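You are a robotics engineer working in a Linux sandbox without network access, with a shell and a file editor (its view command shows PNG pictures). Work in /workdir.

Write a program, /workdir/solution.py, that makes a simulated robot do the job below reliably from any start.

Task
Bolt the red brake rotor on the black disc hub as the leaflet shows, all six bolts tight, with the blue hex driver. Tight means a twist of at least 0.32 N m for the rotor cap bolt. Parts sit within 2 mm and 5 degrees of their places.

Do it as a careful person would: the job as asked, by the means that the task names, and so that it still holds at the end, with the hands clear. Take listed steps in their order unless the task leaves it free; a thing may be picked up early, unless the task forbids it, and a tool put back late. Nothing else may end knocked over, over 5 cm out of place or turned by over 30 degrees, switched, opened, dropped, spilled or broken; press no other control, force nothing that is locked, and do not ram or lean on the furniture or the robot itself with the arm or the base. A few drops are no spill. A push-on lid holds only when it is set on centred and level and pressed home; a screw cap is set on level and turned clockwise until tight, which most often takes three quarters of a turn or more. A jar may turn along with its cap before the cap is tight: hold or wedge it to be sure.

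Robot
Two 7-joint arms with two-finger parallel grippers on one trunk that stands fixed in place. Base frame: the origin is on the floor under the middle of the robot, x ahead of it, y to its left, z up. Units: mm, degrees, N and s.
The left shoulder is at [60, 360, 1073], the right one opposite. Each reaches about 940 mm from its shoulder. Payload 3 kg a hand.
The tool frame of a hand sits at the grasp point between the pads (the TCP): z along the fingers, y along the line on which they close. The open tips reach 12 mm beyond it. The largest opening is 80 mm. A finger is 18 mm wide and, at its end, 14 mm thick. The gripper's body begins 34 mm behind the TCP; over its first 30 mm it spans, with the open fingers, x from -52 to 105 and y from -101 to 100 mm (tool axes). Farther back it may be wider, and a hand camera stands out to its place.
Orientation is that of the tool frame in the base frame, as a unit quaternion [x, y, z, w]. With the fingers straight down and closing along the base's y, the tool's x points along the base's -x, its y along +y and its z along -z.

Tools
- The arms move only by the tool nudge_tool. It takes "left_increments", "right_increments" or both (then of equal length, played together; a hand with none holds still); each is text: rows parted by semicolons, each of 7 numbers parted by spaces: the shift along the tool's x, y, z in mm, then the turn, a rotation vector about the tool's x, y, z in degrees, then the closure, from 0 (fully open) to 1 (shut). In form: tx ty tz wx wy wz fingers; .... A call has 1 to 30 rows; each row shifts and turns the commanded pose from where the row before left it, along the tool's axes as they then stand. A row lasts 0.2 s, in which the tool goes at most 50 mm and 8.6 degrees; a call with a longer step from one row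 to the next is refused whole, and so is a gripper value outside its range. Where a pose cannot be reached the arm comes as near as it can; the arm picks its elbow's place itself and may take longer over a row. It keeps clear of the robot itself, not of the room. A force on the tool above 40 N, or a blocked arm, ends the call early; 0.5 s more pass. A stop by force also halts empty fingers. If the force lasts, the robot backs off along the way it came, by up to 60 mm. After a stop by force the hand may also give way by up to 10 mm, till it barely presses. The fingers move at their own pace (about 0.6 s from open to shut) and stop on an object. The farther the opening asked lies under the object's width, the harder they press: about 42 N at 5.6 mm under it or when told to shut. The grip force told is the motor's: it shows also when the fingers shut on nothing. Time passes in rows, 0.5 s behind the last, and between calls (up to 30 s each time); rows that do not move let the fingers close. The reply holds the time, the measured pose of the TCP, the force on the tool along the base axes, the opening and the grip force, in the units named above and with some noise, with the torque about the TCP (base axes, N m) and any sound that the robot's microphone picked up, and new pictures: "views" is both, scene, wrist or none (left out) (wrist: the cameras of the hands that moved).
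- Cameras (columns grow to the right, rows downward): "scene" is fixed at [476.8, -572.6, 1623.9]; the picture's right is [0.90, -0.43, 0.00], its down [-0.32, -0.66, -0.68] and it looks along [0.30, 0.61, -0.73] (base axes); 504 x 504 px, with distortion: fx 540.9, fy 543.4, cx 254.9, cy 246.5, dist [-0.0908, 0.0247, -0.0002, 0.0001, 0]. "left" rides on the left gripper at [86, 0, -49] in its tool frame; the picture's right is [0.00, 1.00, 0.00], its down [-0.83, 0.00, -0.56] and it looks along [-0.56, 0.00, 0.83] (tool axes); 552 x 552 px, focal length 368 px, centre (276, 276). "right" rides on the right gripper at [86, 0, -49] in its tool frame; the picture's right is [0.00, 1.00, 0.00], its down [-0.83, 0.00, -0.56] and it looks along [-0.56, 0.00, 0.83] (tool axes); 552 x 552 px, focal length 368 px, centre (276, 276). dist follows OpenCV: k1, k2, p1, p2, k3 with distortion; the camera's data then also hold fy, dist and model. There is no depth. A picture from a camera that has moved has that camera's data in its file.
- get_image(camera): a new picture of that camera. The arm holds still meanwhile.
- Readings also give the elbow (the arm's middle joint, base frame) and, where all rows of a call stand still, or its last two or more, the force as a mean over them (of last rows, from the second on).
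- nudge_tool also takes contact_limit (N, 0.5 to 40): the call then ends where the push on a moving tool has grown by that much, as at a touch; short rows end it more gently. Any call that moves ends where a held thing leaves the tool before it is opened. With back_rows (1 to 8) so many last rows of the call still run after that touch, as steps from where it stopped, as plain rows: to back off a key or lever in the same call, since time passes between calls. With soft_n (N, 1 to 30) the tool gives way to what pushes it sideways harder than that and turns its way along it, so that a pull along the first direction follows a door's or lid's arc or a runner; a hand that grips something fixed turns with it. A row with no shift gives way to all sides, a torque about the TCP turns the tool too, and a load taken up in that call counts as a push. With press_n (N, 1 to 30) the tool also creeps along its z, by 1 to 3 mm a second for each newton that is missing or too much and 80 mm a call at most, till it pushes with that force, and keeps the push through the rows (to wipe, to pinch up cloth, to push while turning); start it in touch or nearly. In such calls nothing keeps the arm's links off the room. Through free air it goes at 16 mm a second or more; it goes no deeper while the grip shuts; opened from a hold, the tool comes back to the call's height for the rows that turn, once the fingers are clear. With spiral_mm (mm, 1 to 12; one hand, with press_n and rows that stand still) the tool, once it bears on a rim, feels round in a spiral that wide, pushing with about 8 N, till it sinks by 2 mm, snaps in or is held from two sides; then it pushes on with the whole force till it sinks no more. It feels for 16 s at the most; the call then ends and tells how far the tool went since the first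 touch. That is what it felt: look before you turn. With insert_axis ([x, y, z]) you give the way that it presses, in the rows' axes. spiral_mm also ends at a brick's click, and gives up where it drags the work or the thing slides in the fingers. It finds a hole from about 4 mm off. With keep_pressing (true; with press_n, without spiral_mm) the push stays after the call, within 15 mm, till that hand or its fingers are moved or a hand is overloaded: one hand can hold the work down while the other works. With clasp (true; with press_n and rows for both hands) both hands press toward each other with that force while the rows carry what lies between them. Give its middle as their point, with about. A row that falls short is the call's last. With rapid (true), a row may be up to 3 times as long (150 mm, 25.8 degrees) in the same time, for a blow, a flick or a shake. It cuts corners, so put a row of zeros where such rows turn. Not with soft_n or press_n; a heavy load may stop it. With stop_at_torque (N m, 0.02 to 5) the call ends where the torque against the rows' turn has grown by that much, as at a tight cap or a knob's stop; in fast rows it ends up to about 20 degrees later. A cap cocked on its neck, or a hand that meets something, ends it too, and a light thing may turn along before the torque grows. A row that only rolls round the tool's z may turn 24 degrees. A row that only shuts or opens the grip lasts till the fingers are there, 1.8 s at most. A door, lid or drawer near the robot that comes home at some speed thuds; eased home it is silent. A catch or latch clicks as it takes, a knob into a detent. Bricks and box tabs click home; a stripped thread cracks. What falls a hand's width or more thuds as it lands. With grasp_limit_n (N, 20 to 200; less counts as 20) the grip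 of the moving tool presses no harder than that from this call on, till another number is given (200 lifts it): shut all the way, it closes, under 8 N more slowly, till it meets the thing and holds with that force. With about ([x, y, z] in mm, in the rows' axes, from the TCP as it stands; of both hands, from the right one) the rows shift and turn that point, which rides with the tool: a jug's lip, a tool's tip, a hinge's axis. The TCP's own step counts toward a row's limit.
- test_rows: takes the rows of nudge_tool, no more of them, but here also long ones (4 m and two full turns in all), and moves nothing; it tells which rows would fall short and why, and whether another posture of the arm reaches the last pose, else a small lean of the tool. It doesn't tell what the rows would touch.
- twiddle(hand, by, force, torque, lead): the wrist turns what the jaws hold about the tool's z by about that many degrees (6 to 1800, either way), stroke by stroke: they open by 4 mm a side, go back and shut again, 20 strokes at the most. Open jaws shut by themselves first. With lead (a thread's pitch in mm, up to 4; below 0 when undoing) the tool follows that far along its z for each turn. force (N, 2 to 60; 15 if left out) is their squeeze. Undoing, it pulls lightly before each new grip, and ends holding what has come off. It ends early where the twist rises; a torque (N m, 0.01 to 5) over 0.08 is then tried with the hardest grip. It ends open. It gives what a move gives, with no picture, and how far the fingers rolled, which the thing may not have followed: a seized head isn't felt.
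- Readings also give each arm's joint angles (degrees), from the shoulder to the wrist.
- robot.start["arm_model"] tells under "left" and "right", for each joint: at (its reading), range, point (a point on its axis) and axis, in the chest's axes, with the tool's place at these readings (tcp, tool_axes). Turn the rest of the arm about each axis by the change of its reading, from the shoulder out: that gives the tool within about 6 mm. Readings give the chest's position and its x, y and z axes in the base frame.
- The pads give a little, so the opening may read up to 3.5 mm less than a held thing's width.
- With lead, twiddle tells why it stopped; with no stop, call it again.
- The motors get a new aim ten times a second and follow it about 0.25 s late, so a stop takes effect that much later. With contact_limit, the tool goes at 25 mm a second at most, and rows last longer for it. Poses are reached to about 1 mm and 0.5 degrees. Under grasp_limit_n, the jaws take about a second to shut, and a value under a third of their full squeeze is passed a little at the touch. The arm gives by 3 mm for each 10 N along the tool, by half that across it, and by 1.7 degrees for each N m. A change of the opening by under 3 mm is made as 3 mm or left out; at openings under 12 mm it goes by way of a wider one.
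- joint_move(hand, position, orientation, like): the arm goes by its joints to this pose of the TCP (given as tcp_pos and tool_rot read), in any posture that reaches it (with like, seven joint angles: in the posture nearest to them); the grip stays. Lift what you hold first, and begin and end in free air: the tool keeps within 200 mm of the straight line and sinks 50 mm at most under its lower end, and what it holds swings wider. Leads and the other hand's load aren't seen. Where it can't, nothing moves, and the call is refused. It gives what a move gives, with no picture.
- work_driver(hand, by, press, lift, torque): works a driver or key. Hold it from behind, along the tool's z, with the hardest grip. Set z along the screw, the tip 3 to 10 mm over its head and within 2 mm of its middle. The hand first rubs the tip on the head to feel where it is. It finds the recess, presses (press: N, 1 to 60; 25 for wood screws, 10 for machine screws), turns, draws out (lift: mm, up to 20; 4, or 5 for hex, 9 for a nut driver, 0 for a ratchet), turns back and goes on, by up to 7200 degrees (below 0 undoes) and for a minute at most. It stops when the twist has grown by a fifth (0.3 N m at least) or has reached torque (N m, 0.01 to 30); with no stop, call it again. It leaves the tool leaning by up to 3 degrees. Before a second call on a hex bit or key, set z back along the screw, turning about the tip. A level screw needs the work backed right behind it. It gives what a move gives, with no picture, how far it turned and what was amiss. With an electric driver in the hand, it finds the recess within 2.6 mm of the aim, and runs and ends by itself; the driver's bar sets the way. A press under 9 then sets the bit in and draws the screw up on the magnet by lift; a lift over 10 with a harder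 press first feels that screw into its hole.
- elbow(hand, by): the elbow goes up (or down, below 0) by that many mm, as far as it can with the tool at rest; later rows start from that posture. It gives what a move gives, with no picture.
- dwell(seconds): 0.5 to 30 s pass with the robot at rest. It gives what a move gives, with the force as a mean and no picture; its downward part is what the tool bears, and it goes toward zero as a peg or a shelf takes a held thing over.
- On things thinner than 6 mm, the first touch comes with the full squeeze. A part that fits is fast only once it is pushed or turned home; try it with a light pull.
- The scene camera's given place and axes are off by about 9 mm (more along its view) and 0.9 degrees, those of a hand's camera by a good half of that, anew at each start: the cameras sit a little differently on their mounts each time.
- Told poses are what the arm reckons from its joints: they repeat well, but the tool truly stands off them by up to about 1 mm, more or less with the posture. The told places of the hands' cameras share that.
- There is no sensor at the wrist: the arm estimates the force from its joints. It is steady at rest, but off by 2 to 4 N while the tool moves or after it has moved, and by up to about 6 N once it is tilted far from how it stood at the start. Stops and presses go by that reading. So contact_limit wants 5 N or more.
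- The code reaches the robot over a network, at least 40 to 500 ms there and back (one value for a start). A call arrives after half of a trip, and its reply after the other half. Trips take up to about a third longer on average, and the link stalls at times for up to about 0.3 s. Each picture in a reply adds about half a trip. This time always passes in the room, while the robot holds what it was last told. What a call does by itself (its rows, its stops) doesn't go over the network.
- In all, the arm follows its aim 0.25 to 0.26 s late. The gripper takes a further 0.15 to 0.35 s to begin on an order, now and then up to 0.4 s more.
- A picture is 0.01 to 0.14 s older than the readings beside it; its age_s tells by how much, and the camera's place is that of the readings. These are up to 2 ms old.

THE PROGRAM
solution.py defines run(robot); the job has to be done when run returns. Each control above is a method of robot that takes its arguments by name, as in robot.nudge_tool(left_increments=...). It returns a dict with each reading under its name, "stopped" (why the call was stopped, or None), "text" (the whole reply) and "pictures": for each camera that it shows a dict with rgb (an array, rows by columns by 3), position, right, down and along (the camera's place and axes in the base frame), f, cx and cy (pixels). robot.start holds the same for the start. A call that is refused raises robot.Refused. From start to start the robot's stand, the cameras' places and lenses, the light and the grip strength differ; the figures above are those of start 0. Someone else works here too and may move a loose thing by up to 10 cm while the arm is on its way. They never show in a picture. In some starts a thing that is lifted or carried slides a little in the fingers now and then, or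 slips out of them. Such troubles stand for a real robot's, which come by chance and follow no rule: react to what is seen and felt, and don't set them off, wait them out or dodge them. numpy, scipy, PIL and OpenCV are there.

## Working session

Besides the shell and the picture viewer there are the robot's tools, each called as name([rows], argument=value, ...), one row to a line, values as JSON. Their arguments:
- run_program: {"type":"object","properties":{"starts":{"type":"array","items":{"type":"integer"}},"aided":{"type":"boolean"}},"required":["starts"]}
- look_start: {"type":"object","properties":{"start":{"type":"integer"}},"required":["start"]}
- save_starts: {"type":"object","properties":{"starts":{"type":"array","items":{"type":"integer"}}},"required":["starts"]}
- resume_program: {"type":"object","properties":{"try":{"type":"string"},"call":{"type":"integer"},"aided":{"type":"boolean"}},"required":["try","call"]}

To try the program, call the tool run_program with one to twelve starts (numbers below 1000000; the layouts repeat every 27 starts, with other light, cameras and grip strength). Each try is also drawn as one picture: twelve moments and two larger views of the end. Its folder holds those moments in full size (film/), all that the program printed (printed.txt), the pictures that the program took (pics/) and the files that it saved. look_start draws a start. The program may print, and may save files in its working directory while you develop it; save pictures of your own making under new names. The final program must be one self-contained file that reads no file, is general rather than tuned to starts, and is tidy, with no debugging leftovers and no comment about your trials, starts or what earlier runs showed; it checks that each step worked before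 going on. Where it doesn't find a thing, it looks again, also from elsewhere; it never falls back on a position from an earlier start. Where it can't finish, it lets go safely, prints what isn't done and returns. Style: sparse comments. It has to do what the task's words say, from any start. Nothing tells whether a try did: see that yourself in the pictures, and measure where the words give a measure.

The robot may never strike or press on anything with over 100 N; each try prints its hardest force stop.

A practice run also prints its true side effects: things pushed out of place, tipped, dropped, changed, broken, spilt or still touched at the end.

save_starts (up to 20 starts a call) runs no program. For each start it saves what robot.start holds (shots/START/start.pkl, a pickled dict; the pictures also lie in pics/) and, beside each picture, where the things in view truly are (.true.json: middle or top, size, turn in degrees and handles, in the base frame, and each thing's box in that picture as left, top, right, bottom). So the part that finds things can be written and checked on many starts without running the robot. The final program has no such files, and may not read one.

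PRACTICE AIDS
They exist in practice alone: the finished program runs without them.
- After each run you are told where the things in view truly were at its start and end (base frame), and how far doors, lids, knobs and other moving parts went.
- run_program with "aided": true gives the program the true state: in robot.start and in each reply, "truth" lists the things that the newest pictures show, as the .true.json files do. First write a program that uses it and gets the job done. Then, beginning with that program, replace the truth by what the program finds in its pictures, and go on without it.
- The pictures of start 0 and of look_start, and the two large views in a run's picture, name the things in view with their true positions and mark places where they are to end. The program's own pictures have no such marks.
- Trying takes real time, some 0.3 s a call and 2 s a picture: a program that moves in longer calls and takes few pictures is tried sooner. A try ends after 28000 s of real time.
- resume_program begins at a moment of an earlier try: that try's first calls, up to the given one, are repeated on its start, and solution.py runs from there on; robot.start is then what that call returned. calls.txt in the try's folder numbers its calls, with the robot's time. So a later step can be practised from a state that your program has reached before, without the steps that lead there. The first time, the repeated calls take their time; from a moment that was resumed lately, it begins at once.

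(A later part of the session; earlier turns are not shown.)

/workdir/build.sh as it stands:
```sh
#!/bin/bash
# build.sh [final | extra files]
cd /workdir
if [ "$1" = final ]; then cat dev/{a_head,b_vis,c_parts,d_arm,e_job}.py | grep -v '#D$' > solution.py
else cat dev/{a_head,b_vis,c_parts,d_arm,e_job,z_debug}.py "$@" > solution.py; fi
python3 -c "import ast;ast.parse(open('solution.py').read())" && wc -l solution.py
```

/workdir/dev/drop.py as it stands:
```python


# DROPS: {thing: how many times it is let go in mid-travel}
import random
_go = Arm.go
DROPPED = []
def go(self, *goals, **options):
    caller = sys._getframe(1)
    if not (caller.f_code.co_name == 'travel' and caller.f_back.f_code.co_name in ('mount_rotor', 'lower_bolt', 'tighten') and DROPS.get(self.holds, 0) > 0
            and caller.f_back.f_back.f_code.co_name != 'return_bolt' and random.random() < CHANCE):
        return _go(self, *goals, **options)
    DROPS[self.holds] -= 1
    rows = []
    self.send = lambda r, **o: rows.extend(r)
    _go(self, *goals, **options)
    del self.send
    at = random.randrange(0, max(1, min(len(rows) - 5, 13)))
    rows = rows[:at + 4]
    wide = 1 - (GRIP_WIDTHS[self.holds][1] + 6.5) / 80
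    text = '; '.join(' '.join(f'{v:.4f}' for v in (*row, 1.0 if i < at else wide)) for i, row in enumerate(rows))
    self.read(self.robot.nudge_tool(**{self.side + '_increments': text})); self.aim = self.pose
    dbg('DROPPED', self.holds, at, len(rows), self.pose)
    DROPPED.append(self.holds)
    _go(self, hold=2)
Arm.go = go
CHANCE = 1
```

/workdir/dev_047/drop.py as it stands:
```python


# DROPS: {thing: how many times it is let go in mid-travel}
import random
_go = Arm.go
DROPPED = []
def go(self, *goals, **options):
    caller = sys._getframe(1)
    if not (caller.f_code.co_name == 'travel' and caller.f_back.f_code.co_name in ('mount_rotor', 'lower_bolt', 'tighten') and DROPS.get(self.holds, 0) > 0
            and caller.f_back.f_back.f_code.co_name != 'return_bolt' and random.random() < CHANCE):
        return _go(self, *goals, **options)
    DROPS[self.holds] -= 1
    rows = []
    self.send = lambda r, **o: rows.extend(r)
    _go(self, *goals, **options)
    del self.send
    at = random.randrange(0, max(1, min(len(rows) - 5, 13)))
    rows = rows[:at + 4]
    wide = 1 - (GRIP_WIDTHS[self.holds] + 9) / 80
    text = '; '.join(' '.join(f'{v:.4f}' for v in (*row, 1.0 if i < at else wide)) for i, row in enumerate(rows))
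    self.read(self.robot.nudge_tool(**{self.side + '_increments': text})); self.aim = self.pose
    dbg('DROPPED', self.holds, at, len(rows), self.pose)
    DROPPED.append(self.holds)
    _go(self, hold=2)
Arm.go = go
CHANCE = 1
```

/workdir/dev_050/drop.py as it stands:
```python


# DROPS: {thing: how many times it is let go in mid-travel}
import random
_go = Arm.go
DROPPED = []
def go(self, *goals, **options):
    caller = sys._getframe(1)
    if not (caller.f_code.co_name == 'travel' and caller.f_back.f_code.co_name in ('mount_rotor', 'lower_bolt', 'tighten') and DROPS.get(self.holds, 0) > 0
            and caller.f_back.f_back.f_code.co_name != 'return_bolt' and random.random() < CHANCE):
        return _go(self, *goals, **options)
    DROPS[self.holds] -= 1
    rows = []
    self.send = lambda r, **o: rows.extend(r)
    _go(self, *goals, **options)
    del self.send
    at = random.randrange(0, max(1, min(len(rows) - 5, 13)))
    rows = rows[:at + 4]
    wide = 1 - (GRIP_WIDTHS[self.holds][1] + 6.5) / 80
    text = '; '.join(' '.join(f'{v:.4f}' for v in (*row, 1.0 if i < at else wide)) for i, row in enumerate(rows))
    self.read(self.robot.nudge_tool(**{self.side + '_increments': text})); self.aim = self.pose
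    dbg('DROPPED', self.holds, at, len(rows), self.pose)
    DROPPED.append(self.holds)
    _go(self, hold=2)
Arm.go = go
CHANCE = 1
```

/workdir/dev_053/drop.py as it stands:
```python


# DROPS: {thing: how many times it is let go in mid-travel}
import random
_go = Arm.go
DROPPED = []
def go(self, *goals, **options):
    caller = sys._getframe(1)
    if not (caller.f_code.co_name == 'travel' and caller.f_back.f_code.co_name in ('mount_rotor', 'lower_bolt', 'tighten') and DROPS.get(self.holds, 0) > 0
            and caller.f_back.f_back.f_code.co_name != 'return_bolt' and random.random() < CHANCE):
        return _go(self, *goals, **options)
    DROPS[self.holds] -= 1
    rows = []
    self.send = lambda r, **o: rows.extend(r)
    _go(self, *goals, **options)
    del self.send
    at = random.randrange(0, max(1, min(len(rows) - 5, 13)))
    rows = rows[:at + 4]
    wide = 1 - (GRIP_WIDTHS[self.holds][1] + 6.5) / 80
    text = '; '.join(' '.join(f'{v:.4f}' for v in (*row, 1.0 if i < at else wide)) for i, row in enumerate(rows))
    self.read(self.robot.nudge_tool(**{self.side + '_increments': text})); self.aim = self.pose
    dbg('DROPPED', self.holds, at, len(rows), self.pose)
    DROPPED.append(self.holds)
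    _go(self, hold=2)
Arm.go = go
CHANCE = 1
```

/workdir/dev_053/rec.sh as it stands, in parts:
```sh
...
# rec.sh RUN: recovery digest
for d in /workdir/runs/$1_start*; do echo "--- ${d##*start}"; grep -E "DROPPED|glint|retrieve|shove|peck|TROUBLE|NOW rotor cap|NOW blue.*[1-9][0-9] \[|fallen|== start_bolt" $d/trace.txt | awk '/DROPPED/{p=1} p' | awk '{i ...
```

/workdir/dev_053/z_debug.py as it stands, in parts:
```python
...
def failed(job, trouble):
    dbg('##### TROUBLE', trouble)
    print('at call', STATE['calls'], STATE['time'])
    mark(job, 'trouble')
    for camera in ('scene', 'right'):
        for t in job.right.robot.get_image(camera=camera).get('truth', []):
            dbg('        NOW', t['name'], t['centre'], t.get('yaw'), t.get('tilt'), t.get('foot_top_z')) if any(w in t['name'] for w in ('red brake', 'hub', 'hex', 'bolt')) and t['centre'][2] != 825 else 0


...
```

```bash
cd /workdir && cat > dev/h_driver2.py <<'EOF'
DROPS = {'driver': 1}
PATIENCE = 5
EOF
./build.sh dev/drop.py dev/h_driver2.py
```

```text
1712 solution.py
```

run_program(starts=[174,175,176,177,178,179,180,181,182,183,184,185], aided=true)

```text
start 174: the program ran to its end; ended at 542 s after 317 calls; force stops 1, the hardest at 40 N; side effects: blue driver on the floor; picture: runs/055_start174/film.png
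truly, at the start (base frame, mm): red brake rotor middle [660.0, 190.0, 838.0], turned -70.0 degrees; rotor cap bolt middle [590.0, -80.0, 825.0], turned -90.0 degrees; rotor cap bolt middle [590.0, -108.0, 825.0], turned -90.0 degrees; rotor cap bolt middle [590.0, -136.0, 825.0], turned -90.0 degrees; rotor cap bolt middle [590.0, -164.0, 825.0], turned -90.0 degrees; rotor cap bolt middle [590.0, -192.0, 825.0], turned -90.0 degrees; rotor cap bolt middle [590.0, -220.0, 825.0], turned -90.0 degrees; blue hex driver middle [700.0, -170.0, 871.0], turned -90.0 degrees; black disc hub middle [685.0, 20.0, 877.0], turned -90.0 degrees; rotor job board middle [640.0, 20.0, 824.0], turned -90.0 degrees; green star driver middle [630.0, 479.0, 806.0], turned -90.0 degrees; rotor leaflet middle [860.0, -230.0, 933.0], turned -90.0 degrees
truly, at the end (base frame, mm): red brake rotor middle [685.0, 20.0, 931.0], turned -90.0 degrees; rotor cap bolt middle [590.0, -80.0, 825.0], turned -90.0 degrees; rotor cap bolt middle [590.0, -108.0, 825.0], turned -90.0 degrees; rotor cap bolt middle [590.0, -136.0, 825.0], turned -90.0 degrees; rotor cap bolt middle [667.0, 32.0, 936.0], turned -121.0 degrees; rotor cap bolt middle [705.0, 30.0, 936.0], turned -66.0 degrees; rotor cap bolt middle [684.0, -2.0, 936.0], turned -12.0 degrees; green star driver middle [630.0, 479.0, 806.0], turned -90.0 degrees
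tighten: the driver is not in the fingers
at call 159 285.8
survey: the driver was not found
at call 197 350.6
survey: the driver was not found
at call 235 412.2
survey: the driver was not found
at call 273 473.9
survey: the driver was not found
at call 311 535.9
Not done: 3 of the 6 bolts are in and 0 are tight.

start 175: the program ran to its end; ended at 3599 s after 1620 calls; force stops 0; side effects: none; picture: runs/055_start175/film.png
truly, at the start (base frame, mm): red brake rotor middle [710.0, 190.0, 838.0], turned -70.0 degrees; rotor cap bolt middle [640.0, -80.0, 825.0], turned -90.0 degrees; rotor cap bolt middle [640.0, -108.0, 825.0], turned -90.0 degrees; rotor cap bolt middle [640.0, -136.0, 825.0], turned -90.0 degrees; rotor cap bolt middle [640.0, -164.0, 825.0], turned -90.0 degrees; rotor cap bolt middle [640.0, -192.0, 825.0], turned -90.0 degrees; rotor cap bolt middle [640.0, -220.0, 825.0], turned -90.0 degrees; blue hex driver middle [750.0, -170.0, 871.0], turned -90.0 degrees; black disc hub middle [735.0, 20.0, 877.0], turned -90.0 degrees; rotor job board middle [690.0, 20.0, 824.0], turned -90.0 degrees; rotor leaflet middle [910.0, -230.0, 933.0], turned -90.0 degrees; green star driver middle [680.0, 479.0, 806.0], turned -90.0 degrees
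truly, at the end (base frame, mm): red brake rotor middle [700.0, 35.0, 931.0], turned -90.0 degrees; rotor cap bolt middle [702.0, 57.0, 931.0], turned 56.0 degrees; rotor cap bolt middle [682.0, 48.0, 931.0], turned -82.0 degrees; rotor cap bolt middle [720.0, 45.0, 931.0], turned -73.0 degrees; rotor cap bolt middle [698.0, 13.0, 931.0], turned -14.0 degrees; blue hex driver middle [686.0, -211.0, 827.0], turned -90.0 degrees
truly, parts that move: mountain bike axle turns from 0 (shut) to 360 (open) degrees: -0 at the start, -0 to -0 on the way, -0 at the end; four millimetre key turns from 0 (shut) to 180 (open) degrees: -0 at the start, -0 to -0 on the way, -0 at the end; wheel cassette turns from 0 (shut) to 360 (open) degrees: -0 at the start, -0 to -0 on the way, -0 at the end
mount_rotor: the rotor is not in the fingers
at call 68 133.0
tighten: the driver is not in the fingers
at call 219 408.6
return_driver: the driver is not in the fingers
at call 672 1527.5
recover_driver: the fallen part is not in the fingers
at call 966 2163.1
recover_driver: the fallen part is not in the fingers
at call 1614 3590.6
Not done: 6 of the 6 bolts are in and 6 are tight.

start 176: the program ran to its end; ended at 1559 s after 723 calls; force stops 0; side effects: none; picture: runs/055_start176/film.png
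truly, at the start (base frame, mm): red brake rotor middle [710.0, 140.0, 838.0], turned -70.0 degrees; rotor cap bolt middle [640.0, -130.0, 825.0], turned -90.0 degrees; rotor cap bolt middle [640.0, -158.0, 825.0], turned -90.0 degrees; rotor cap bolt middle [640.0, -186.0, 825.0], turned -90.0 degrees; rotor cap bolt middle [640.0, -214.0, 825.0], turned -90.0 degrees; rotor cap bolt middle [640.0, -242.0, 825.0], turned -90.0 degrees; rotor cap bolt middle [640.0, -270.0, 825.0], turned -90.0 degrees; blue hex driver middle [750.0, -220.0, 871.0], turned -90.0 degrees; black disc hub middle [735.0, -30.0, 877.0], turned -90.0 degrees; rotor job board middle [690.0, -30.0, 824.0], turned -90.0 degrees; green star driver middle [680.0, 429.0, 806.0], turned -90.0 degrees
truly, at the end (base frame, mm): red brake rotor middle [735.0, -29.0, 931.0], turned -91.0 degrees; rotor cap bolt middle [715.0, -39.0, 931.0], turned 75.0 degrees; rotor cap bolt middle [753.0, -42.0, 931.0], turned -139.0 degrees; rotor cap bolt middle [736.0, -7.0, 931.0], turned -10.0 degrees; rotor cap bolt middle [716.0, -17.0, 931.0], turned -79.0 degrees; rotor cap bolt middle [754.0, -20.0, 931.0], turned -69.0 degrees; rotor cap bolt middle [733.0, -51.0, 931.0], turned -7.0 degrees; green star driver middle [680.0, 429.0, 806.0], turned -90.0 degrees
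truly, parts that move: mountain bike axle turns from 0 (shut) to 360 (open) degrees: -0 at the start, -0 to -0 on the way, -0 at the end; wheel cassette turns from 0 (shut) to 360 (open) degrees: -0 at the start, -0 to -0 on the way, -0 at the end
tighten: the driver is not in the fingers
at call 157 284.0
recover_driver: the fallen part is not in the fingers
at call 235 437.2
Done: the rotor is on the hub and its six bolts are tight.

start 177: the program ran to its end; ended at 553 s after 332 calls; force stops 0; side effects: blue driver on the floor; picture: runs/055_start177/film.png
truly, at the start (base frame, mm): red brake rotor middle [810.0, 140.0, 838.0], turned -70.0 degrees; rotor cap bolt middle [740.0, -130.0, 825.0], turned -90.0 degrees; rotor cap bolt middle [740.0, -158.0, 825.0], turned -90.0 degrees; rotor cap bolt middle [740.0, -186.0, 825.0], turned -90.0 degrees; rotor cap bolt middle [740.0, -214.0, 825.0], turned -90.0 degrees; rotor cap bolt middle [740.0, -242.0, 825.0], turned -90.0 degrees; rotor cap bolt middle [740.0, -270.0, 825.0], turned -90.0 degrees
truly, at the end (base frame, mm): red brake rotor middle [701.0, -3.0, 931.0], turned -90.0 degrees; rotor cap bolt middle [740.0, -130.0, 825.0], turned -90.0 degrees; rotor cap bolt middle [740.0, -158.0, 825.0], turned -90.0 degrees; rotor cap bolt middle [740.0, -186.0, 825.0], turned -90.0 degrees; rotor cap bolt middle [683.0, 9.0, 936.0], turned -77.0 degrees; rotor cap bolt middle [721.0, 7.0, 936.0], turned -65.0 degrees
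tighten: the driver is not in the fingers
at call 174 310.9
survey: the driver was not found
at call 212 372.6
survey: the driver was not found
at call 250 430.7
survey: the driver was not found
at call 288 489.4
survey: the driver was not found
at call 326 548.0
Not done: 3 of the 6 bolts are in and 0 are tight.

start 178: the program ran to its end; ended at 1794 s after 794 calls; force stops 3, the hardest at 40 N; side effects: none; picture: runs/055_start178/film.png
truly, at the start (base frame, mm): red brake rotor middle [760.0, 190.0, 838.0], turned -70.0 degrees; rotor cap bolt middle [690.0, -80.0, 825.0], turned -90.0 degrees; rotor cap bolt middle [690.0, -108.0, 825.0], turned -90.0 degrees; rotor cap bolt middle [690.0, -136.0, 825.0], turned -90.0 degrees; rotor cap bolt middle [690.0, -164.0, 825.0], turned -90.0 degrees; rotor cap bolt middle [690.0, -192.0, 825.0], turned -90.0 degrees; rotor cap bolt middle [690.0, -220.0, 825.0], turned -90.0 degrees; blue hex driver middle [800.0, -170.0, 871.0], turned -90.0 degrees; black disc hub middle [785.0, 20.0, 877.0], turned -90.0 degrees; rotor job board middle [740.0, 20.0, 824.0], turned -90.0 degrees; rotor leaflet middle [960.0, -230.0, 933.0], turned -90.0 degrees; green star driver middle [730.0, 479.0, 806.0], turned -90.0 degrees
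truly, at the end (base frame, mm): red brake rotor middle [653.0, 45.0, 931.0], turned -91.0 degrees; rotor cap bolt middle [690.0, -80.0, 825.0], turned -90.0 degrees; rotor cap bolt middle [690.0, -109.0, 825.0], turned -88.0 degrees; rotor cap bolt middle [690.0, -136.0, 825.0], turned -90.0 degrees; rotor cap bolt middle [635.0, 58.0, 936.0], turned -80.0 degrees; rotor cap bolt middle [673.0, 55.0, 936.0], turned -66.0 degrees; rotor cap bolt middle [652.0, 23.0, 936.0], turned -4.0 degrees
mount_rotor: the rotor is not in the fingers
at call 69 153.8
tighten: the driver is not in the fingers
at call 221 462.6
recover_driver: the right hand was stopped in row 16 (right hand): the force on the tool passed its limit at 40 N (the readings are from after the stop); the commanded pose is now the measured one
at call 329 723.1
recover_driver: the fallen part is not in the fingers
at call 466 1037.5
recover_driver: the fallen part is not in the fingers
at call 788 1784.6
Not done: 3 of the 6 bolts are in and 0 are tight.

start 179: the program ran to its end; ended at 5299 s after 2339 calls; force stops 0; side effects: none; picture: runs/055_start179/film.png
truly, at the start (base frame, mm): red brake rotor middle [660.0, 190.0, 838.0], turned -70.0 degrees; rotor cap bolt middle [590.0, -80.0, 825.0], turned -90.0 degrees; rotor cap bolt middle [590.0, -108.0, 825.0], turned -90.0 degrees; rotor cap bolt middle [590.0, -136.0, 825.0], turned -90.0 degrees; rotor cap bolt middle [590.0, -164.0, 825.0], turned -90.0 degrees; rotor cap bolt middle [590.0, -192.0, 825.0], turned -90.0 degrees; rotor cap bolt middle [590.0, -220.0, 825.0], turned -90.0 degrees; blue hex driver middle [700.0, -170.0, 871.0], turned -90.0 degrees; black disc hub middle [685.0, 20.0, 877.0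], turned -90.0 degrees; rotor job board middle [640.0, 20.0, 824.0], turned -90.0 degrees; green star driver middle [630.0, 479.0, 806.0], turned -90.0 degrees
truly, at the end (base frame, mm): red brake rotor middle [685.0, 20.0, 931.0], turned -90.0 degrees; rotor cap bolt middle [590.0, -80.0, 825.0], turned -90.0 degrees; rotor cap bolt middle [590.0, -108.0, 825.0], turned -90.0 degrees; rotor cap bolt middle [590.0, -136.0, 825.0], turned -90.0 degrees; rotor cap bolt middle [667.0, 32.0, 936.0], turned -113.0 degrees; rotor cap bolt middle [705.0, 30.0, 936.0], turned -66.0 degrees; rotor cap bolt middle [684.0, -2.0, 936.0], turned -9.0 degrees; green star driver middle [630.0, 479.0, 806.0], turned -90.0 degrees
truly, parts that move: wheel cassette turns from 0 (shut) to 360 (open) degrees: -0 at the start, -0 to -0 on the way, -0 at the end
tighten: the driver is not in the fingers
at call 147 275.3
Not done: 3 of the 6 bolts are in and 0 are tight.

start 180: the program ran to its end; ended at 1450 s after 698 calls; force stops 0; side effects: none; picture: runs/055_start180/film.png
truly, at the start (base frame, mm): red brake rotor middle [710.0, 190.0, 838.0], turned -70.0 degrees; rotor cap bolt middle [640.0, -80.0, 825.0], turned -90.0 degrees; rotor cap bolt middle [640.0, -108.0, 825.0], turned -90.0 degrees; rotor cap bolt middle [640.0, -136.0, 825.0], turned -90.0 degrees; rotor cap bolt middle [640.0, -164.0, 825.0], turned -90.0 degrees; rotor cap bolt middle [640.0, -192.0, 825.0], turned -90.0 degrees; rotor cap bolt middle [640.0, -220.0, 825.0], turned -90.0 degrees; blue hex driver middle [750.0, -170.0, 871.0], turned -90.0 degrees; rotor job board middle [690.0, 20.0, 824.0], turned -90.0 degrees; black disc hub middle [735.0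, 20.0, 877.0], turned -90.0 degrees; rotor leaflet middle [910.0, -230.0, 933.0], turned -90.0 degrees
truly, at the end (base frame, mm): red brake rotor middle [698.0, 35.0, 931.0], turned -92.0 degrees; rotor cap bolt middle [701.0, 56.0, 931.0], turned 56.0 degrees; rotor cap bolt middle [681.0, 47.0, 931.0], turned -80.0 degrees; rotor cap bolt middle [719.0, 44.0, 931.0], turned -73.0 degrees; rotor cap bolt middle [697.0, 13.0, 931.0], turned 30.0 degrees; green star driver middle [680.0, 479.0, 806.0], turned -90.0 degrees
truly, parts that move: mountain bike axle turns from 0 (shut) to 360 (open) degrees: -0 at the start, -0 to -0 on the way, -0 at the end
tighten: the driver is not in the fingers
at call 162 279.3
Done: the rotor is on the hub and its six bolts are tight.

start 181: the program ran to its end; ended at 1306 s after 577 calls; force stops 0; side effects: none; picture: runs/055_start181/film.png
truly, at the start (base frame, mm): red brake rotor middle [710.0, 140.0, 838.0], turned -70.0 degrees; rotor cap bolt middle [640.0, -130.0, 825.0], turned -90.0 degrees; rotor cap bolt middle [640.0, -158.0, 825.0], turned -90.0 degrees; rotor cap bolt middle [640.0, -186.0, 825.0], turned -90.0 degrees; rotor cap bolt middle [640.0, -214.0, 825.0], turned -90.0 degrees; rotor cap bolt middle [640.0, -242.0, 825.0], turned -90.0 degrees; rotor cap bolt middle [640.0, -270.0, 825.0], turned -90.0 degrees; black disc hub middle [735.0, -30.0, 877.0], turned -90.0 degrees; blue hex driver middle [750.0, -220.0, 871.0], turned -90.0 degrees; green star driver middle [680.0, 429.0, 806.0], turned -90.0 degrees; rotor job board middle [690.0, -30.0, 824.0], turned -90.0 degrees
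truly, at the end (base frame, mm): red brake rotor middle [736.0, -29.0, 931.0], turned -91.0 degrees; rotor cap bolt middle [716.0, -38.0, 931.0], turned 73.0 degrees; rotor cap bolt middle [754.0, -41.0, 931.0], turned -133.0 degrees; rotor cap bolt middle [737.0, -7.0, 931.0], turned -7.0 degrees; rotor cap bolt middle [717.0, -16.0, 931.0], turned -119.0 degrees; rotor cap bolt middle [755.0, -19.0, 931.0], turned -72.0 degrees; rotor cap bolt middle [734.0, -51.0, 931.0], turned -7.0 degrees; green star driver middle [680.0, 429.0, 806.0], turned -90.0 degrees
truly, parts that move: mountain bike axle turns from 0 (shut) to 360 (open) degrees: -0 at the start, -0 to -0 on the way, -0 at the end
tighten: the driver is not in the fingers
at call 148 280.1
Done: the rotor is on the hub and its six bolts are tight.

start 182: the program ran to its end; ended at 557 s after 321 calls; force stops 0; side effects: blue driver on the floor; picture: runs/055_start182/film.png
truly, at the start (base frame, mm): red brake rotor middle [810.0, 140.0, 838.0], turned -70.0 degrees; rotor cap bolt middle [740.0, -130.0, 825.0], turned -90.0 degrees; rotor cap bolt middle [740.0, -158.0, 825.0], turned -90.0 degrees; rotor cap bolt middle [740.0, -186.0, 825.0], turned -90.0 degrees; rotor cap bolt middle [740.0, -214.0, 825.0], turned -90.0 degrees; rotor cap bolt middle [740.0, -242.0, 825.0], turned -90.0 degrees; rotor cap bolt middle [740.0, -270.0, 825.0], turned -90.0 degrees; blue hex driver middle [850.0, -220.0, 871.0], turned -90.0 degrees; rotor job board middle [790.0, -30.0, 824.0], turned -90.0 degrees
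truly, at the end (base frame, mm): red brake rotor middle [702.0, -3.0, 931.0], turned -90.0 degrees; rotor cap bolt middle [740.0, -130.0, 825.0], turned -90.0 degrees; rotor cap bolt middle [740.0, -158.0, 825.0], turned -90.0 degrees; rotor cap bolt middle [683.0, 9.0, 936.0], turned -79.0 degrees; rotor cap bolt middle [721.0, 7.0, 936.0], turned -70.0 degrees
tighten: the driver is not in the fingers
at call 163 304.5
survey: the driver was not found
at call 201 368.8
survey: the driver was not found
at call 239 429.6
survey: the driver was not found
at call 277 490.7
survey: the driver was not found
at call 315 551.6
Not done: 3 of the 6 bolts are in and 0 are tight.

start 183: the program ran to its end; ended at 1167 s after 575 calls; force stops 1, the hardest at 46 N; side effects: none; picture: runs/055_start183/film.png
truly, at the start (base frame, mm): red brake rotor middle [760.0, 190.0, 838.0], turned -70.0 degrees; rotor cap bolt middle [690.0, -80.0, 825.0], turned -90.0 degrees; rotor cap bolt middle [690.0, -108.0, 825.0], turned -90.0 degrees; rotor cap bolt middle [690.0, -136.0, 825.0], turned -90.0 degrees; rotor cap bolt middle [690.0, -164.0, 825.0], turned -90.0 degrees; rotor cap bolt middle [690.0, -192.0, 825.0], turned -90.0 degrees; rotor cap bolt middle [690.0, -220.0, 825.0], turned -90.0 degrees; blue hex driver middle [800.0, -170.0, 871.0], turned -90.0 degrees
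truly, at the end (base frame, mm): red brake rotor middle [652.0, 48.0, 931.0], turned -95.0 degrees; rotor cap bolt middle [691.0, -80.0, 825.0], turned -90.0 degrees; rotor cap bolt middle [691.0, -108.0, 825.0], turned -90.0 degrees; rotor cap bolt middle [691.0, -136.0, 825.0], turned -90.0 degrees; rotor cap bolt middle [635.0, 61.0, 936.0], turned -76.0 degrees; rotor cap bolt middle [672.0, 56.0, 936.0], turned -73.0 degrees; rotor cap bolt middle [649.0, 26.0, 936.0], turned -11.0 degrees
truly, parts that move: mountain bike axle turns from 0 (shut) to 360 (open) degrees: -0 at the start, -0 to -0 on the way, -0 at the end
move_hub: the fingers do not come free of the hub
at call 54 105.4
tighten: the driver is not in the fingers
at call 220 405.4
recover_driver: the right hand was stopped in row 1 (right hand): the force on the tool passed its limit at 46 N (the readings are from after the stop); the commanded pose is now the measured one
at call 335 651.6
recover_driver: the fallen part is not in the fingers
at call 435 872.5
recover_driver: the fallen part is not in the fingers
at call 569 1157.2
Not done: 3 of the 6 bolts are in and 0 are tight.

start 184: the program ran to its end; ended at 2270 s after 920 calls; force stops 0; side effects: none; picture: runs/055_start184/film.png
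truly, at the start (base frame, mm): red brake rotor middle [710.0, 140.0, 838.0], turned -70.0 degrees; rotor cap bolt middle [640.0, -130.0, 825.0], turned -90.0 degrees; rotor cap bolt middle [640.0, -158.0, 825.0], turned -90.0 degrees; rotor cap bolt middle [640.0, -186.0, 825.0], turned -90.0 degrees; rotor cap bolt middle [640.0, -214.0, 825.0], turned -90.0 degrees; rotor cap bolt middle [640.0, -242.0, 825.0], turned -90.0 degrees; rotor cap bolt middle [640.0, -270.0, 825.0], turned -90.0 degrees; blue hex driver middle [750.0, -220.0, 871.0], turned -90.0 degrees
truly, at the end (base frame, mm): red brake rotor middle [737.0, -30.0, 931.0], turned -91.0 degrees; rotor cap bolt middle [717.0, -40.0, 931.0], turned 47.0 degrees; rotor cap bolt middle [755.0, -42.0, 931.0], turned -128.0 degrees; rotor cap bolt middle [738.0, -8.0, 931.0], turned -5.0 degrees; rotor cap bolt middle [718.0, -18.0, 931.0], turned -110.0 degrees; rotor cap bolt middle [756.0, -20.0, 931.0], turned -69.0 degrees; rotor cap bolt middle [735.0, -52.0, 931.0], turned -7.0 degrees; green star driver middle [680.0, 429.0, 806.0], turned -90.0 degrees
truly, parts that move: wheel cassette turns from 0 (shut) to 360 (open) degrees: -0 at the start, -0 to -0 on the way, -0 at the end
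tighten: the driver is not in the fingers
at call 147 314.8
recover_driver: the fallen part is not in the fingers
at call 206 447.4
start_bolt: the bolt does not enter its hole
at call 618 1500.6
start_bolt: the bolt does not enter its hole
at call 694 1674.1
Done: the rotor is on the hub and its six bolts are tight.

start 185: the program ran to its end; ended at 540 s after 323 calls; force stops 0; side effects: blue driver on the floor; picture: runs/055_start185/film.png
truly, at the start (base frame, mm): red brake rotor middle [810.0, 140.0, 838.0], turned -70.0 degrees; rotor cap bolt middle [740.0, -130.0, 825.0], turned -90.0 degrees; rotor cap bolt middle [740.0, -158.0, 825.0], turned -90.0 degrees; rotor cap bolt middle [740.0, -186.0, 825.0], turned -90.0 degrees; rotor cap bolt middle [740.0, -214.0, 825.0], turned -90.0 degrees; rotor cap bolt middle [740.0, -242.0, 825.0], turned -90.0 degrees; rotor cap bolt middle [740.0, -270.0, 825.0], turned -90.0 degrees; rotor job board middle [790.0, -30.0, 824.0], turned -90.0 degrees; black disc hub middle [835.0, -30.0, 877.0], turned -90.0 degrees; green star driver middle [780.0, 429.0, 806.0], turned -90.0 degrees; blue hex driver middle [850.0, -220.0, 871.0], turned -90.0 degrees
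truly, at the end (base frame, mm): red brake rotor middle [704.0, -4.0, 931.0], turned -88.0 degrees; rotor cap bolt middle [740.0, -130.0, 825.0], turned -90.0 degrees; rotor cap bolt middle [740.0, -158.0, 825.0], turned -90.0 degrees; rotor cap bolt middle [740.0, -186.0, 825.0], turned -90.0 degrees; rotor cap bolt middle [685.0, 8.0, 936.0], turned -68.0 degrees; rotor cap bolt middle [723.0, 7.0, 936.0], turned -66.0 degrees
tighten: the driver is not in the fingers
at call 165 295.6
survey: the driver was not found
at call 203 357.9
survey: the driver was not found
at call 241 416.8
survey: the driver was not found
at call 279 475.7
survey: the driver was not found
at call 317 534.5
Not done: 3 of the 6 bolts are in and 0 are tight.
```

```bash
cd /workdir; for s in 175 176 178 179 180 181 183 184; do echo "--- $s"; grep -E "DROPPED|retrieve|shove|peck|TROUBLE|NOW blue|fallen| flat " runs/055_start$s/trace.txt | awk '/DROPPED/{p=1} p' | awk '{if ($3=="peck") {n++; last=$NF; next} if (n) {print "            " n " pecks " last; n=0} if ($3=="NOW" && prev=="NOW") next; prev=$3; print}' | sed -E 's/ +/ /g; s/\.[0-9]{2}//g; s/^ ?([0-9]+) [0-9.]+ /\1 /; s/##### TROUBLE/##/; s/\[0 0 0 0\]//' | cut -c1-110 | head -${N:-26}; done
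```

```text
--- 175
218 DROPPED driver 3 7 <740 -136 1079 y-66 t0>
219 ## the driver is not in the fingers
220 NOW blue hex driver [748 -169 871] -89 3 [808 934]
672 ## the driver is not in the fingers
673 NOW blue hex driver [744 -307 810] 150 82 [790 830]
712 fallen <769 -263 815 y-29 t82> 
713 retrieve 110 False [<736 -319 815 y-135 t10> <699 -220 827 y150 t15>]
738 fallen <757 -247 816 y64 t89> 
739 retrieve 204 False [<698 -219 824 y169 t10> <684 -160 838 y120 t0>]
767 fallen <718 -215 816 y26 t89> 
768 retrieve 65 False [<689 -158 824 y146 t0> <684 -190 827 y150 t15>]
795 fallen <742 -216 847 y-29 t79> 
796 retrieve 124 False [<686 -185 844 y151 t10> <684 -220 855 y180 t0>]
822 fallen <749 -220 846 y-143 t89> 
823 retrieve 268 False [<690 -220 854 y0 t0> <684 -220 855 y-90 t0>]
847 fallen <685 -264 838 y87 t74> 
848 retrieve 60 False [<686 -225 836 y88 t15> <684 -220 855 y180 t0>]
876 fallen <723 -221 846 y-143 t89> 
877 retrieve 268 False [<654 -221 855 y-179 t0> <684 -220 855 y180 t0>]
902 fallen <754 -220 846 y-163 t89> 
903 retrieve 268 False [<685 -220 855 y-179 t0> <684 -220 855 y180 t0>]
930 fallen <753 -220 846 y-154 t89> 
931 retrieve 268 False [<684 -220 854 y179 t0> <684 -220 855 y180 t0>]
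958 fallen <754 -220 846 y-139 t89> 
959 retrieve 268 False [<696 -220 854 y-0 t0> <684 -220 855 y-90 t0>]
966 ## the fallen part is not in the fingers
--- 176
156 DROPPED driver 9 13 <740 -118 1081 y-18 t0>
157 ## the driver is not in the fingers
158 NOW blue hex driver [581 -4 817] -135 90 [809 826]
197 fallen <617 -40 817 y45 t89> 
198 retrieve 205 False [<568 8 825 y135 t0> <684 -294 828 y180 t15>]
225 fallen <751 -302 816 y85 t90> 
226 retrieve 182 True [<713 -299 825 y-4 t0> <748 -228 923 y-100 t90>]
235 ## the fallen part is not in the fingers
236 NOW blue hex driver [690 -299 817] -94 90 [809 826]
275 fallen <741 -302 816 y85 t89> 
276 retrieve 146 True [<676 -297 826 y-4 t22> <748 -229 896 y80 t68>]
288 flat [-0 6 0]
--- 178
220 DROPPED driver 7 11 <738 -90 1080 y-37 t0>
221 ## the driver is not in the fingers
222 NOW blue hex driver [685 -104 833] -111 105 [809 858]
261 fallen <638 -85 819 y68 t74> 
262 retrieve 121 False [<717 -116 852 y158 t0> <750 -129 851 y-90 t0>]
288 fallen <750 -212 816 y0 t89> 
289 retrieve 87 False [<750 -136 826 y90 t15> <735 -159 847 y120 t0>]
317 fallen <769 -217 816 y30 t89> 
318 retrieve 112 False [<737 -162 825 y150 t0> <735 -189 827 y150 t15>]
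329 ## the right hand was stopped in row 16 (right hand): the force on the tool passed its limit at 40 N (the 
330 NOW blue hex driver [748 -197 840] -32 80 [791 889]
372 fallen <791 -202 847 y-37 t89> 
373 retrieve 250 False [<733 -166 855 y147 t0> <735 -219 855 y180 t0>]
402 fallen <803 -219 847 y141 t89> 
403 retrieve 266 False [<734 -219 855 y179 t0> <735 -219 856 y180 t0>]
430 fallen <804 -219 847 y152 t89> 
431 retrieve 266 False [<734 -219 855 y179 t0> <735 -219 856 y180 t0>]
456 fallen <804 -218 846 y92 t90> 
457 retrieve 266 False [<735 -218 855 y179 t0> <735 -219 855 y180 t0>]
466 ## the fallen part is not in the fingers
467 NOW blue hex driver [741 -219 840] 0 80 [790 889]
506 fallen <792 -218 848 y0 t79> 
507 retrieve 122 False [<728 -218 845 y179 t10> <735 -219 855 y180 t0>]
534 fallen <798 -219 847 y60 t89> 
535 retrieve 266 False [<729 -219 855 y179 t0> <735 -219 855 y180 t0>]
561 fallen <804 -219 847 y82 t89> 
--- 179
146 DROPPED driver 11 15 <689 -55 1080 y-4 t0>
147 ## the driver is not in the fingers
148 NOW blue hex driver [730 -104 871] 180 120 [806 936]
187 fallen <774 -104 843 y179 t59> 
188 retrieve 36 False [<684 -103 905 y-45 t28> <634 -220 873 y-30 t0>]
214 fallen <717 -287 812 y58 t89> 
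215 retrieve 89 False [<636 -236 821 y118 t20> <634 -220 867 y-30 t40>]
243 fallen <559 -177 825 y62 t75> 
244 retrieve 428 False [<608 -205 849 y149 t0> <634 -220 849 y-30 t0>]
272 fallen <683 -250 816 y61 t83> 
273 retrieve 162 False [<627 -219 832 y151 t0> <634 -245 830 y180 t22>]
299 fallen <699 -242 815 y-85 t89> 
300 retrieve 169 False [<641 -247 824 y4 t0> <649 -220 825 y-90 t0>]
326 fallen <648 -279 809 y0 t76> 
327 retrieve 179 False [<648 -219 832 y-89 t10> <634 -245 830 y-0 t20>]
354 fallen <698 -246 815 y89 t89> 
355 retrieve 165 False [<629 -245 824 y179 t0> <634 -245 828 y180 t15>]
382 fallen <702 -244 815 y-90 t89> 
383 retrieve 173 False [<633 -244 824 y179 t0> <634 -245 828 y180 t15>]
408 fallen <701 -245 815 y-90 t89> 
409 retrieve 178 False [<632 -245 824 y179 t0> <634 -245 828 y180 t15>]
437 fallen <703 -245 815 y-89 t89> 
438 retrieve 182 False [<645 -245 824 y0 t0> <649 -220 825 y-90 t0>]
463 fallen <650 -277 809 y-0 t75> 
464 retrieve 176 False [<650 -217 834 y-90 t10> <634 -245 829 y-0 t20>]
491 fallen <697 -245 815 y89 t89> 
--- 180
161 DROPPED driver 3 7 <740 -135 1081 y-66 t0>
162 ## the driver is not in the fingers
163 NOW blue hex driver [748 -169 871] -89 3 [808 934]
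441 flat -1 6
468 flat -0 7
498 flat -0 6
506 flat -0 6
--- 181
147 DROPPED driver 2 6 <748 -197 1081 y-73 t0>
148 ## the driver is not in the fingers
149 NOW blue hex driver [748 -219 871] -89 3 [808 934]
--- 183
219 DROPPED driver 5 9 <755 -112 1081 y-52 t0>
220 ## the driver is not in the fingers
221 NOW blue hex driver [639 -63 871] -162 180 [809 933]
260 fallen <640 -62 819 y-162 t0> 
261 retrieve 278 False [<641 -60 907 y-121 t15> <736 -189 890 y-60 t40>]
288 fallen <734 -234 807 y-17 t85> 
298 fallen <748 -241 818 y28 t84> 
299 retrieve 82 False [<731 -207 831 y133 t0> <736 -219 837 y90 t22>]
326 fallen <738 -260 817 y1 t87> 
327 retrieve 44 False [<740 -221 824 y121 t0> <736 -219 837 y120 t15>]
335 ## the right hand was stopped in row 1 (right hand): the force on the tool passed its limit at 46 N (the r
336 NOW blue hex driver [743 -209 817] -180 90 [809 826]
375 fallen <743 -261 817 y-0 t89> 
376 retrieve 171 False [<743 -203 826 y89 t0> <736 -219 831 y90 t15>]
401 fallen <738 -275 811 y-0 t73> 
402 retrieve 335 False [<738 -215 837 y-90 t10> <736 -244 828 y-0 t20>]
427 fallen <801 -243 817 y-90 t89> 
428 retrieve 174 False [<732 -243 826 y180 t0> <736 -244 828 y180 t15>]
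435 ## the fallen part is not in the fingers
436 NOW blue hex driver [747 -243 817] -90 90 [809 826]
475 fallen <799 -243 817 y90 t89> 
476 retrieve 166 False [<741 -243 826 y0 t0> <751 -219 825 y-90 t0>]
503 fallen <752 -278 810 y-0 t75> 
504 retrieve 173 False [<753 -218 834 y-90 t10> <736 -244 830 y-0 t20>]
530 fallen <801 -244 817 y90 t89> 
531 retrieve 170 False [<743 -244 825 y0 t0> <751 -219 825 y-90 t0>]
--- 184
146 DROPPED driver 6 10 <745 -154 1079 y-42 t0>
147 ## the driver is not in the fingers
148 NOW blue hex driver [725 -138 842] -70 60 [777 906]
187 fallen <717 -108 859 y-92 t58> 
197 fallen <709 -95 867 y-70 t59> 
198 retrieve 4 False [<736 -173 828 y-115 t10> <685 -270 844 y-60 t20>]
206 ## the fallen part is not in the fingers
207 NOW blue hex driver [767 -125 826] -21 75 [802 851]
246 fallen <791 -70 816 y-171 t61> 
256 fallen <786 -76 837 y-19 t89> 
257 retrieve 14 False [<756 -162 847 y-124 t15> <700 -240 852 y150 t0>]
283 fallen <770 -287 817 y59 t89> 
284 retrieve 149 False [<702 -247 825 y179 t0> <685 -240 856 y120 t20>]
310 fallen <718 -297 817 y29 t89> 
311 retrieve 150 True [<699 -264 825 y-60 t0> <748 -228 924 y80 t89>]
322 flat [0.1 6 1]
 1 pecks 20
559 flat -0 7
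569 flat 0 7
578 flat -0 7
594 flat -0 7
604 flat -0 7
612 flat 0 7
618 ## the bolt does not enter its hole
619 NOW blue hex driver [750 -220 871] 90 0 [809 933]
659 flat -1 7
```

```bash
cd /workdir && echo 174; grep -n "passed its limit" runs/055_start174/trace.txt | cut -c1-220; echo 183; awk '$1>=39 && $1<=56' runs/055_start183/trace.txt | grep -v " look " | cut -c1-190; echo 175; awk '$1>=666 && $1<=673' runs/055_start175/trace.txt | grep -v " look " | cut -c1-190;  for s in 175 178; do awk '$1>=64 && $1<=70' runs/055_start$s/trace.txt | grep -v " look " | cut -c1-190; done
```

```text
174
113:  83  157.7     r go 11 <590.70 -220.60 839.10 y-169.79 t0.11> e [0. 0. 0.] f [-0.50 -0.80 2.50] tw 0.13 w 13.70 g 0.10 stopped in row 9 (right hand): the force on the tool passed its limit at 40 N (the readings are 
183
  39   69.9 hub <785.75 20.06 930.78 y-30.06 t0.00> 0.91 0.60
  39   69.9 hub <785.75 20.06 930.78 y-30.06 t0.00>
  39   69.9 ===== survey
  39   69.9 place [653.75  47.06 930.78] 2.71
  40   72.5     r go 1 <771.70 0.90 1019.60 y-122.58 t8.21> e [ 0.08 -0.2   0.12] f [0.40 0.60 1.30] tw 0.12 w 80.00 g 0.10  
  41   75.5     r go 11 <745.20 -0.70 931.30 y-152.27 t40.11> e [ 0.44  0.7  -0.43] f [4.20 -1.50 1.90] tw -0.08 w 80.00 g 0.10  
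  42   75.5 seen hub <786.35 21.79 930.56 y-30.06 t0.00> 0.62 moved [ 0.6   1.73 -0.22] tried 0
  43   79.7     r go 16 <771.00 13.60 896.40 y-152.24 t39.98> e [ 0.01 -0.15 -0.64] f [2.30 -1.30 2.40] tw 0.09 w 80.00 g 0.10  
  44   80.8     r go 2 <770.90 13.60 896.40 y-152.24 t39.98> e [-0.09 -0.15 -0.64] f [2.30 -1.40 2.50] tw 0.08 w 80.00 g 0.10  
  45   82.2     r go 1 <770.70 13.60 896.30 y-152.68 t39.97> e [-0.29 -0.15 -0.74] f [2.40 -1.00 1.10] tw -0.06 w 38.50 g 0.00  
  46   86.5     r go 18 <774.70 15.80 917.50 y-153.38 t39.45> e [ 1.06  0.66 -7.54] f [2.70 -1.40 -10.70] tw -0.21 w 46.00 g 28.90  
  46   86.5 borne 11.80 46.00
  47   91.8     r go 23 <760.60 -1.50 913.00 y-153.73 t40.91> e [ 8.22 -5.51  7.96] f [14.30 -11.20 5.60] tw -0.25 w 44.50 g 29.90  
  48   93.7     r go 5 <749.60 2.40 898.90 y-153.60 t40.80> e [0. 0. 0.] f [-1.90 -3.30 -5.50] tw -0.10 w 35.80 g 0.10 stopped in row 4 (right hand): the held thing left the tool; the comman
  49   95.0     r go 3 <747.90 2.70 898.20 y-152.40 t40.23> e [-0.94  0.55  2.16] f [-4.30 -4.50 -2.30] tw -0.20 w 38.50 g 0.10  
  50   96.3     r go 3 <747.50 2.70 897.80 y-152.34 t40.31> e [-1.34  0.55  1.76] f [-5.40 -3.30 -0.50] tw -0.18 w 38.50 g 0.00  
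  51   97.6     r go 3 <748.90 2.00 897.90 y-152.34 t40.03> e [ 0.06 -0.15  1.86] f [-7.40 -3.20 1.00] tw -0.21 w 38.50 g 0.10  
  52   98.9     r go 3 <749.20 2.10 897.30 y-152.42 t40.12> e [ 0.36 -0.05  1.26] f [-9.30 -5.40 2.00] tw -0.31 w 38.50 g 0.00  
  53  101.6     r go 1 <748.60 2.20 895.70 y-151.72 t39.23> e [-0.24  0.05 -0.34] f [2.40 -1.50 2.40] tw 0.06 w 79.50 g 0.10  
  54  105.4     r go 12 <724.30 -11.80 926.60 y-151.78 t39.15> e [ 1.09 -0.53 -3.91] f [2.50 -1.20 1.50] tw 0.04 w 79.50 g 0.10  
  54  105.4 ##### TROUBLE the fingers do not come free of the hub
  54  105.4 ===== trouble
  55  105.4         NOW red brake rotor [760.00 190.00 838.00] -70.00 0 [837.00 839.00]
  55  105.4         NOW black disc hub [785.00 -8.00 877.00] -95.00 0 [809.00 945.00]
  55  105.4         NOW blue hex driver [800.00 -170.00 871.00] -90.00 0 [809.00 933.00]
  56  105.4         NOW red brake rotor [760.00 190.00 838.00] -70.00 0 [837.00 839.00]
  56  105.4         NOW black disc hub [785.00 -8.00 877.00] -95.00 0 [809.00 945.00]
  56  105.4         NOW blue hex driver [800.00 -170.00 871.00] -90.00 0 [809.00 933.00]
175
 666 1515.6     r roll 4 <680.30 25.00 1047.30 y144.36 t0.11> e [0.37 1.18 0.2 ] f [-3.30 -0.30 0.70] tw 0.61 w 17.00 g 34.40  
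 667 1517.2     r roll 4 <680.60 24.20 1047.30 y140.85 t0.51> e [0.68 0.37 0.2 ] f [-2.90 1.00 1.70] tw 0.44 w 17.00 g 35.00  
 668 1518.9     r roll 4 <680.40 24.50 1047.40 y137.29 t0.32> e [0.5  0.67 0.3 ] f [-2.90 -0.50 1.80] tw 0.59 w 17.20 g 35.10  
 669 1520.5     r roll 4 <679.40 23.90 1047.50 y133.84 t0.51> e [-0.48  0.06  0.4 ] f [-2.70 1.20 2.10] tw 0.52 w 17.60 g 35.00  
 670 1522.0     r roll 3 <679.80 23.10 1047.20 y144.00 t0.62> e [-0.13 -0.72  0.1 ] f [-1.50 1.70 0.60] tw -0.14 w 17.00 g 35.20  
 671 1523.9     r go 5 <679.70 23.40 1055.20 y144.00 t0.62> e [-0.1  0.3  0. ] f [-1.00 -0.10 -1.50] tw -0.09 w 17.00 g 35.30  
 671 1523.9 ===== tighten
 672 1527.5     r go 23 <733.70 -130.80 1080.60 y-116.66 t0.62> e [0. 0. 0.] f [-1.60 0.60 0.80] tw -0.14 w 0.00 g 26.30 stopped in row 14 (right hand): the held thing left the tool; the com
 672 1527.5 ##### TROUBLE the driver is not in the fingers
 672 1527.5 ===== trouble
 673 1527.5         NOW red brake rotor [700.00 35.00 931.00] -91.00 0 [930.00 932.00]
 673 1527.5         NOW rotor cap bolt [680.00 25.00 931.00] 59.00 0 [924.00 937.00]
 673 1527.5         NOW rotor cap bolt [718.00 22.00 931.00] -167.00 0 [924.00 937.00]
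 673 1527.5         NOW rotor cap bolt [702.00 57.00 931.00] 56.00 0 [924.00 937.00]
 673 1527.5         NOW rotor cap bolt [682.00 47.00 931.00] -82.00 0 [924.00 937.00]
 673 1527.5         NOW rotor cap bolt [720.00 44.00 931.00] -73.00 0 [924.00 937.00]
 673 1527.5         NOW rotor cap bolt [698.00 13.00 931.00] -15.00 0 [924.00 937.00]
 673 1527.5         NOW black disc hub [700.00 35.00 877.00] -92.00 0 [809.00 945.00]
 673 1527.5         NOW blue hex driver [744.00 -307.00 810.00] 150.00 82 [790.00 830.00]
  64  125.8 seen rotor <709.57 190.24 837.79 y-10.01 t0.14> 0.77 moved [-0.07  0.21 -0.02] tried 0
  65  128.7     l go 8 <638.80 181.20 839.90 y97.13 t0.26> e [-0.1  -0.37 -0.04] f [0.80 1.80 -0.30] tw 0.13 w 28.00 g 0.00  
  66  130.1     l go 1 <638.70 181.20 840.00 y97.22 t0.23> e [-0.2  -0.37  0.06] f [0.20 1.80 -0.40] tw 0.09 w 17.80 g 34.60  
  67  131.1     l go 1 <638.70 181.20 840.00 y97.13 t0.23> e [-0.2  -0.37  0.06] f [0.30 1.60 -0.50] tw 0.10 w 17.60 g 35.30  
  68  133.0     l go 5 <639.20 180.90 860.70 y97.13 t0.26> e [0. 0. 0.] f [-1.40 1.20 -1.20] tw -0.14 w 0.00 g 27.30 stopped in row 5 (left hand): the held thing left the tool; the commanded
  68  133.0 ##### TROUBLE the rotor is not in the fingers
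  68  133.0 ===== trouble
  69  133.0         NOW red brake rotor [708.00 190.00 838.00] -70.00 0 [837.00 839.00]
  69  133.0         NOW black disc hub [698.00 34.00 877.00] -90.00 0 [809.00 945.00]
  69  133.0         NOW blue hex driver [750.00 -170.00 871.00] -90.00 0 [809.00 933.00]
  70  133.0         NOW red brake rotor [708.00 190.00 838.00] -70.00 0 [837.00 839.00]
  70  133.0         NOW black disc hub [698.00 34.00 877.00] -90.00 0 [809.00 945.00]
  70  133.0         NOW blue hex driver [750.00 -170.00 871.00] -90.00 0 [809.00 933.00]
  64  145.7     l go 9 <689.30 181.50 870.30 y97.29 t0.11> e [ 0.34  0.14 -0.07] f [0.50 -0.90 -0.90] tw 0.04 w 28.10 g 0.00  
  65  145.7 seen rotor <759.41 190.23 837.39 y-9.88 t0.11> 0.75 moved [-0.2   0.07 -0.98] tried 0
  66  149.1     l go 8 <689.50 181.60 839.40 y97.29 t0.11> e [ 0.73  0.19 -0.1 ] f [0.60 1.10 -0.40] tw 0.08 w 28.10 g 0.00  
  67  150.6     l go 1 <689.30 181.60 839.50 y96.65 t0.11> e [ 0.53  0.19 -0.  ] f [0.00 -0.20 -0.30] tw 0.05 w 17.80 g 39.40  
  68  151.8     l go 1 <689.30 181.60 839.50 y96.65 t0.11> e [ 0.53  0.19 -0.  ] f [0.00 -0.50 -0.40] tw 0.03 w 17.80 g 40.40  
  69  153.8     l go 5 <688.90 181.00 859.30 y96.81 t0.11> e [0. 0. 0.] f [0.10 1.70 -2.00] tw 0.00 w 0.00 g 30.60 stopped in row 5 (left hand): the held thing left the tool; the commanded p
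  69  153.8 ##### TROUBLE the rotor is not in the fingers
  69  153.8 ===== trouble
  70  153.8         NOW red brake rotor [759.00 190.00 838.00] -69.00 0 [837.00 839.00]
  70  153.8         NOW black disc hub [653.00 45.00 877.00] -92.00 0 [809.00 945.00]
  70  153.8         NOW blue hex driver [800.00 -170.00 871.00] -90.00 0 [809.00 933.00]
```

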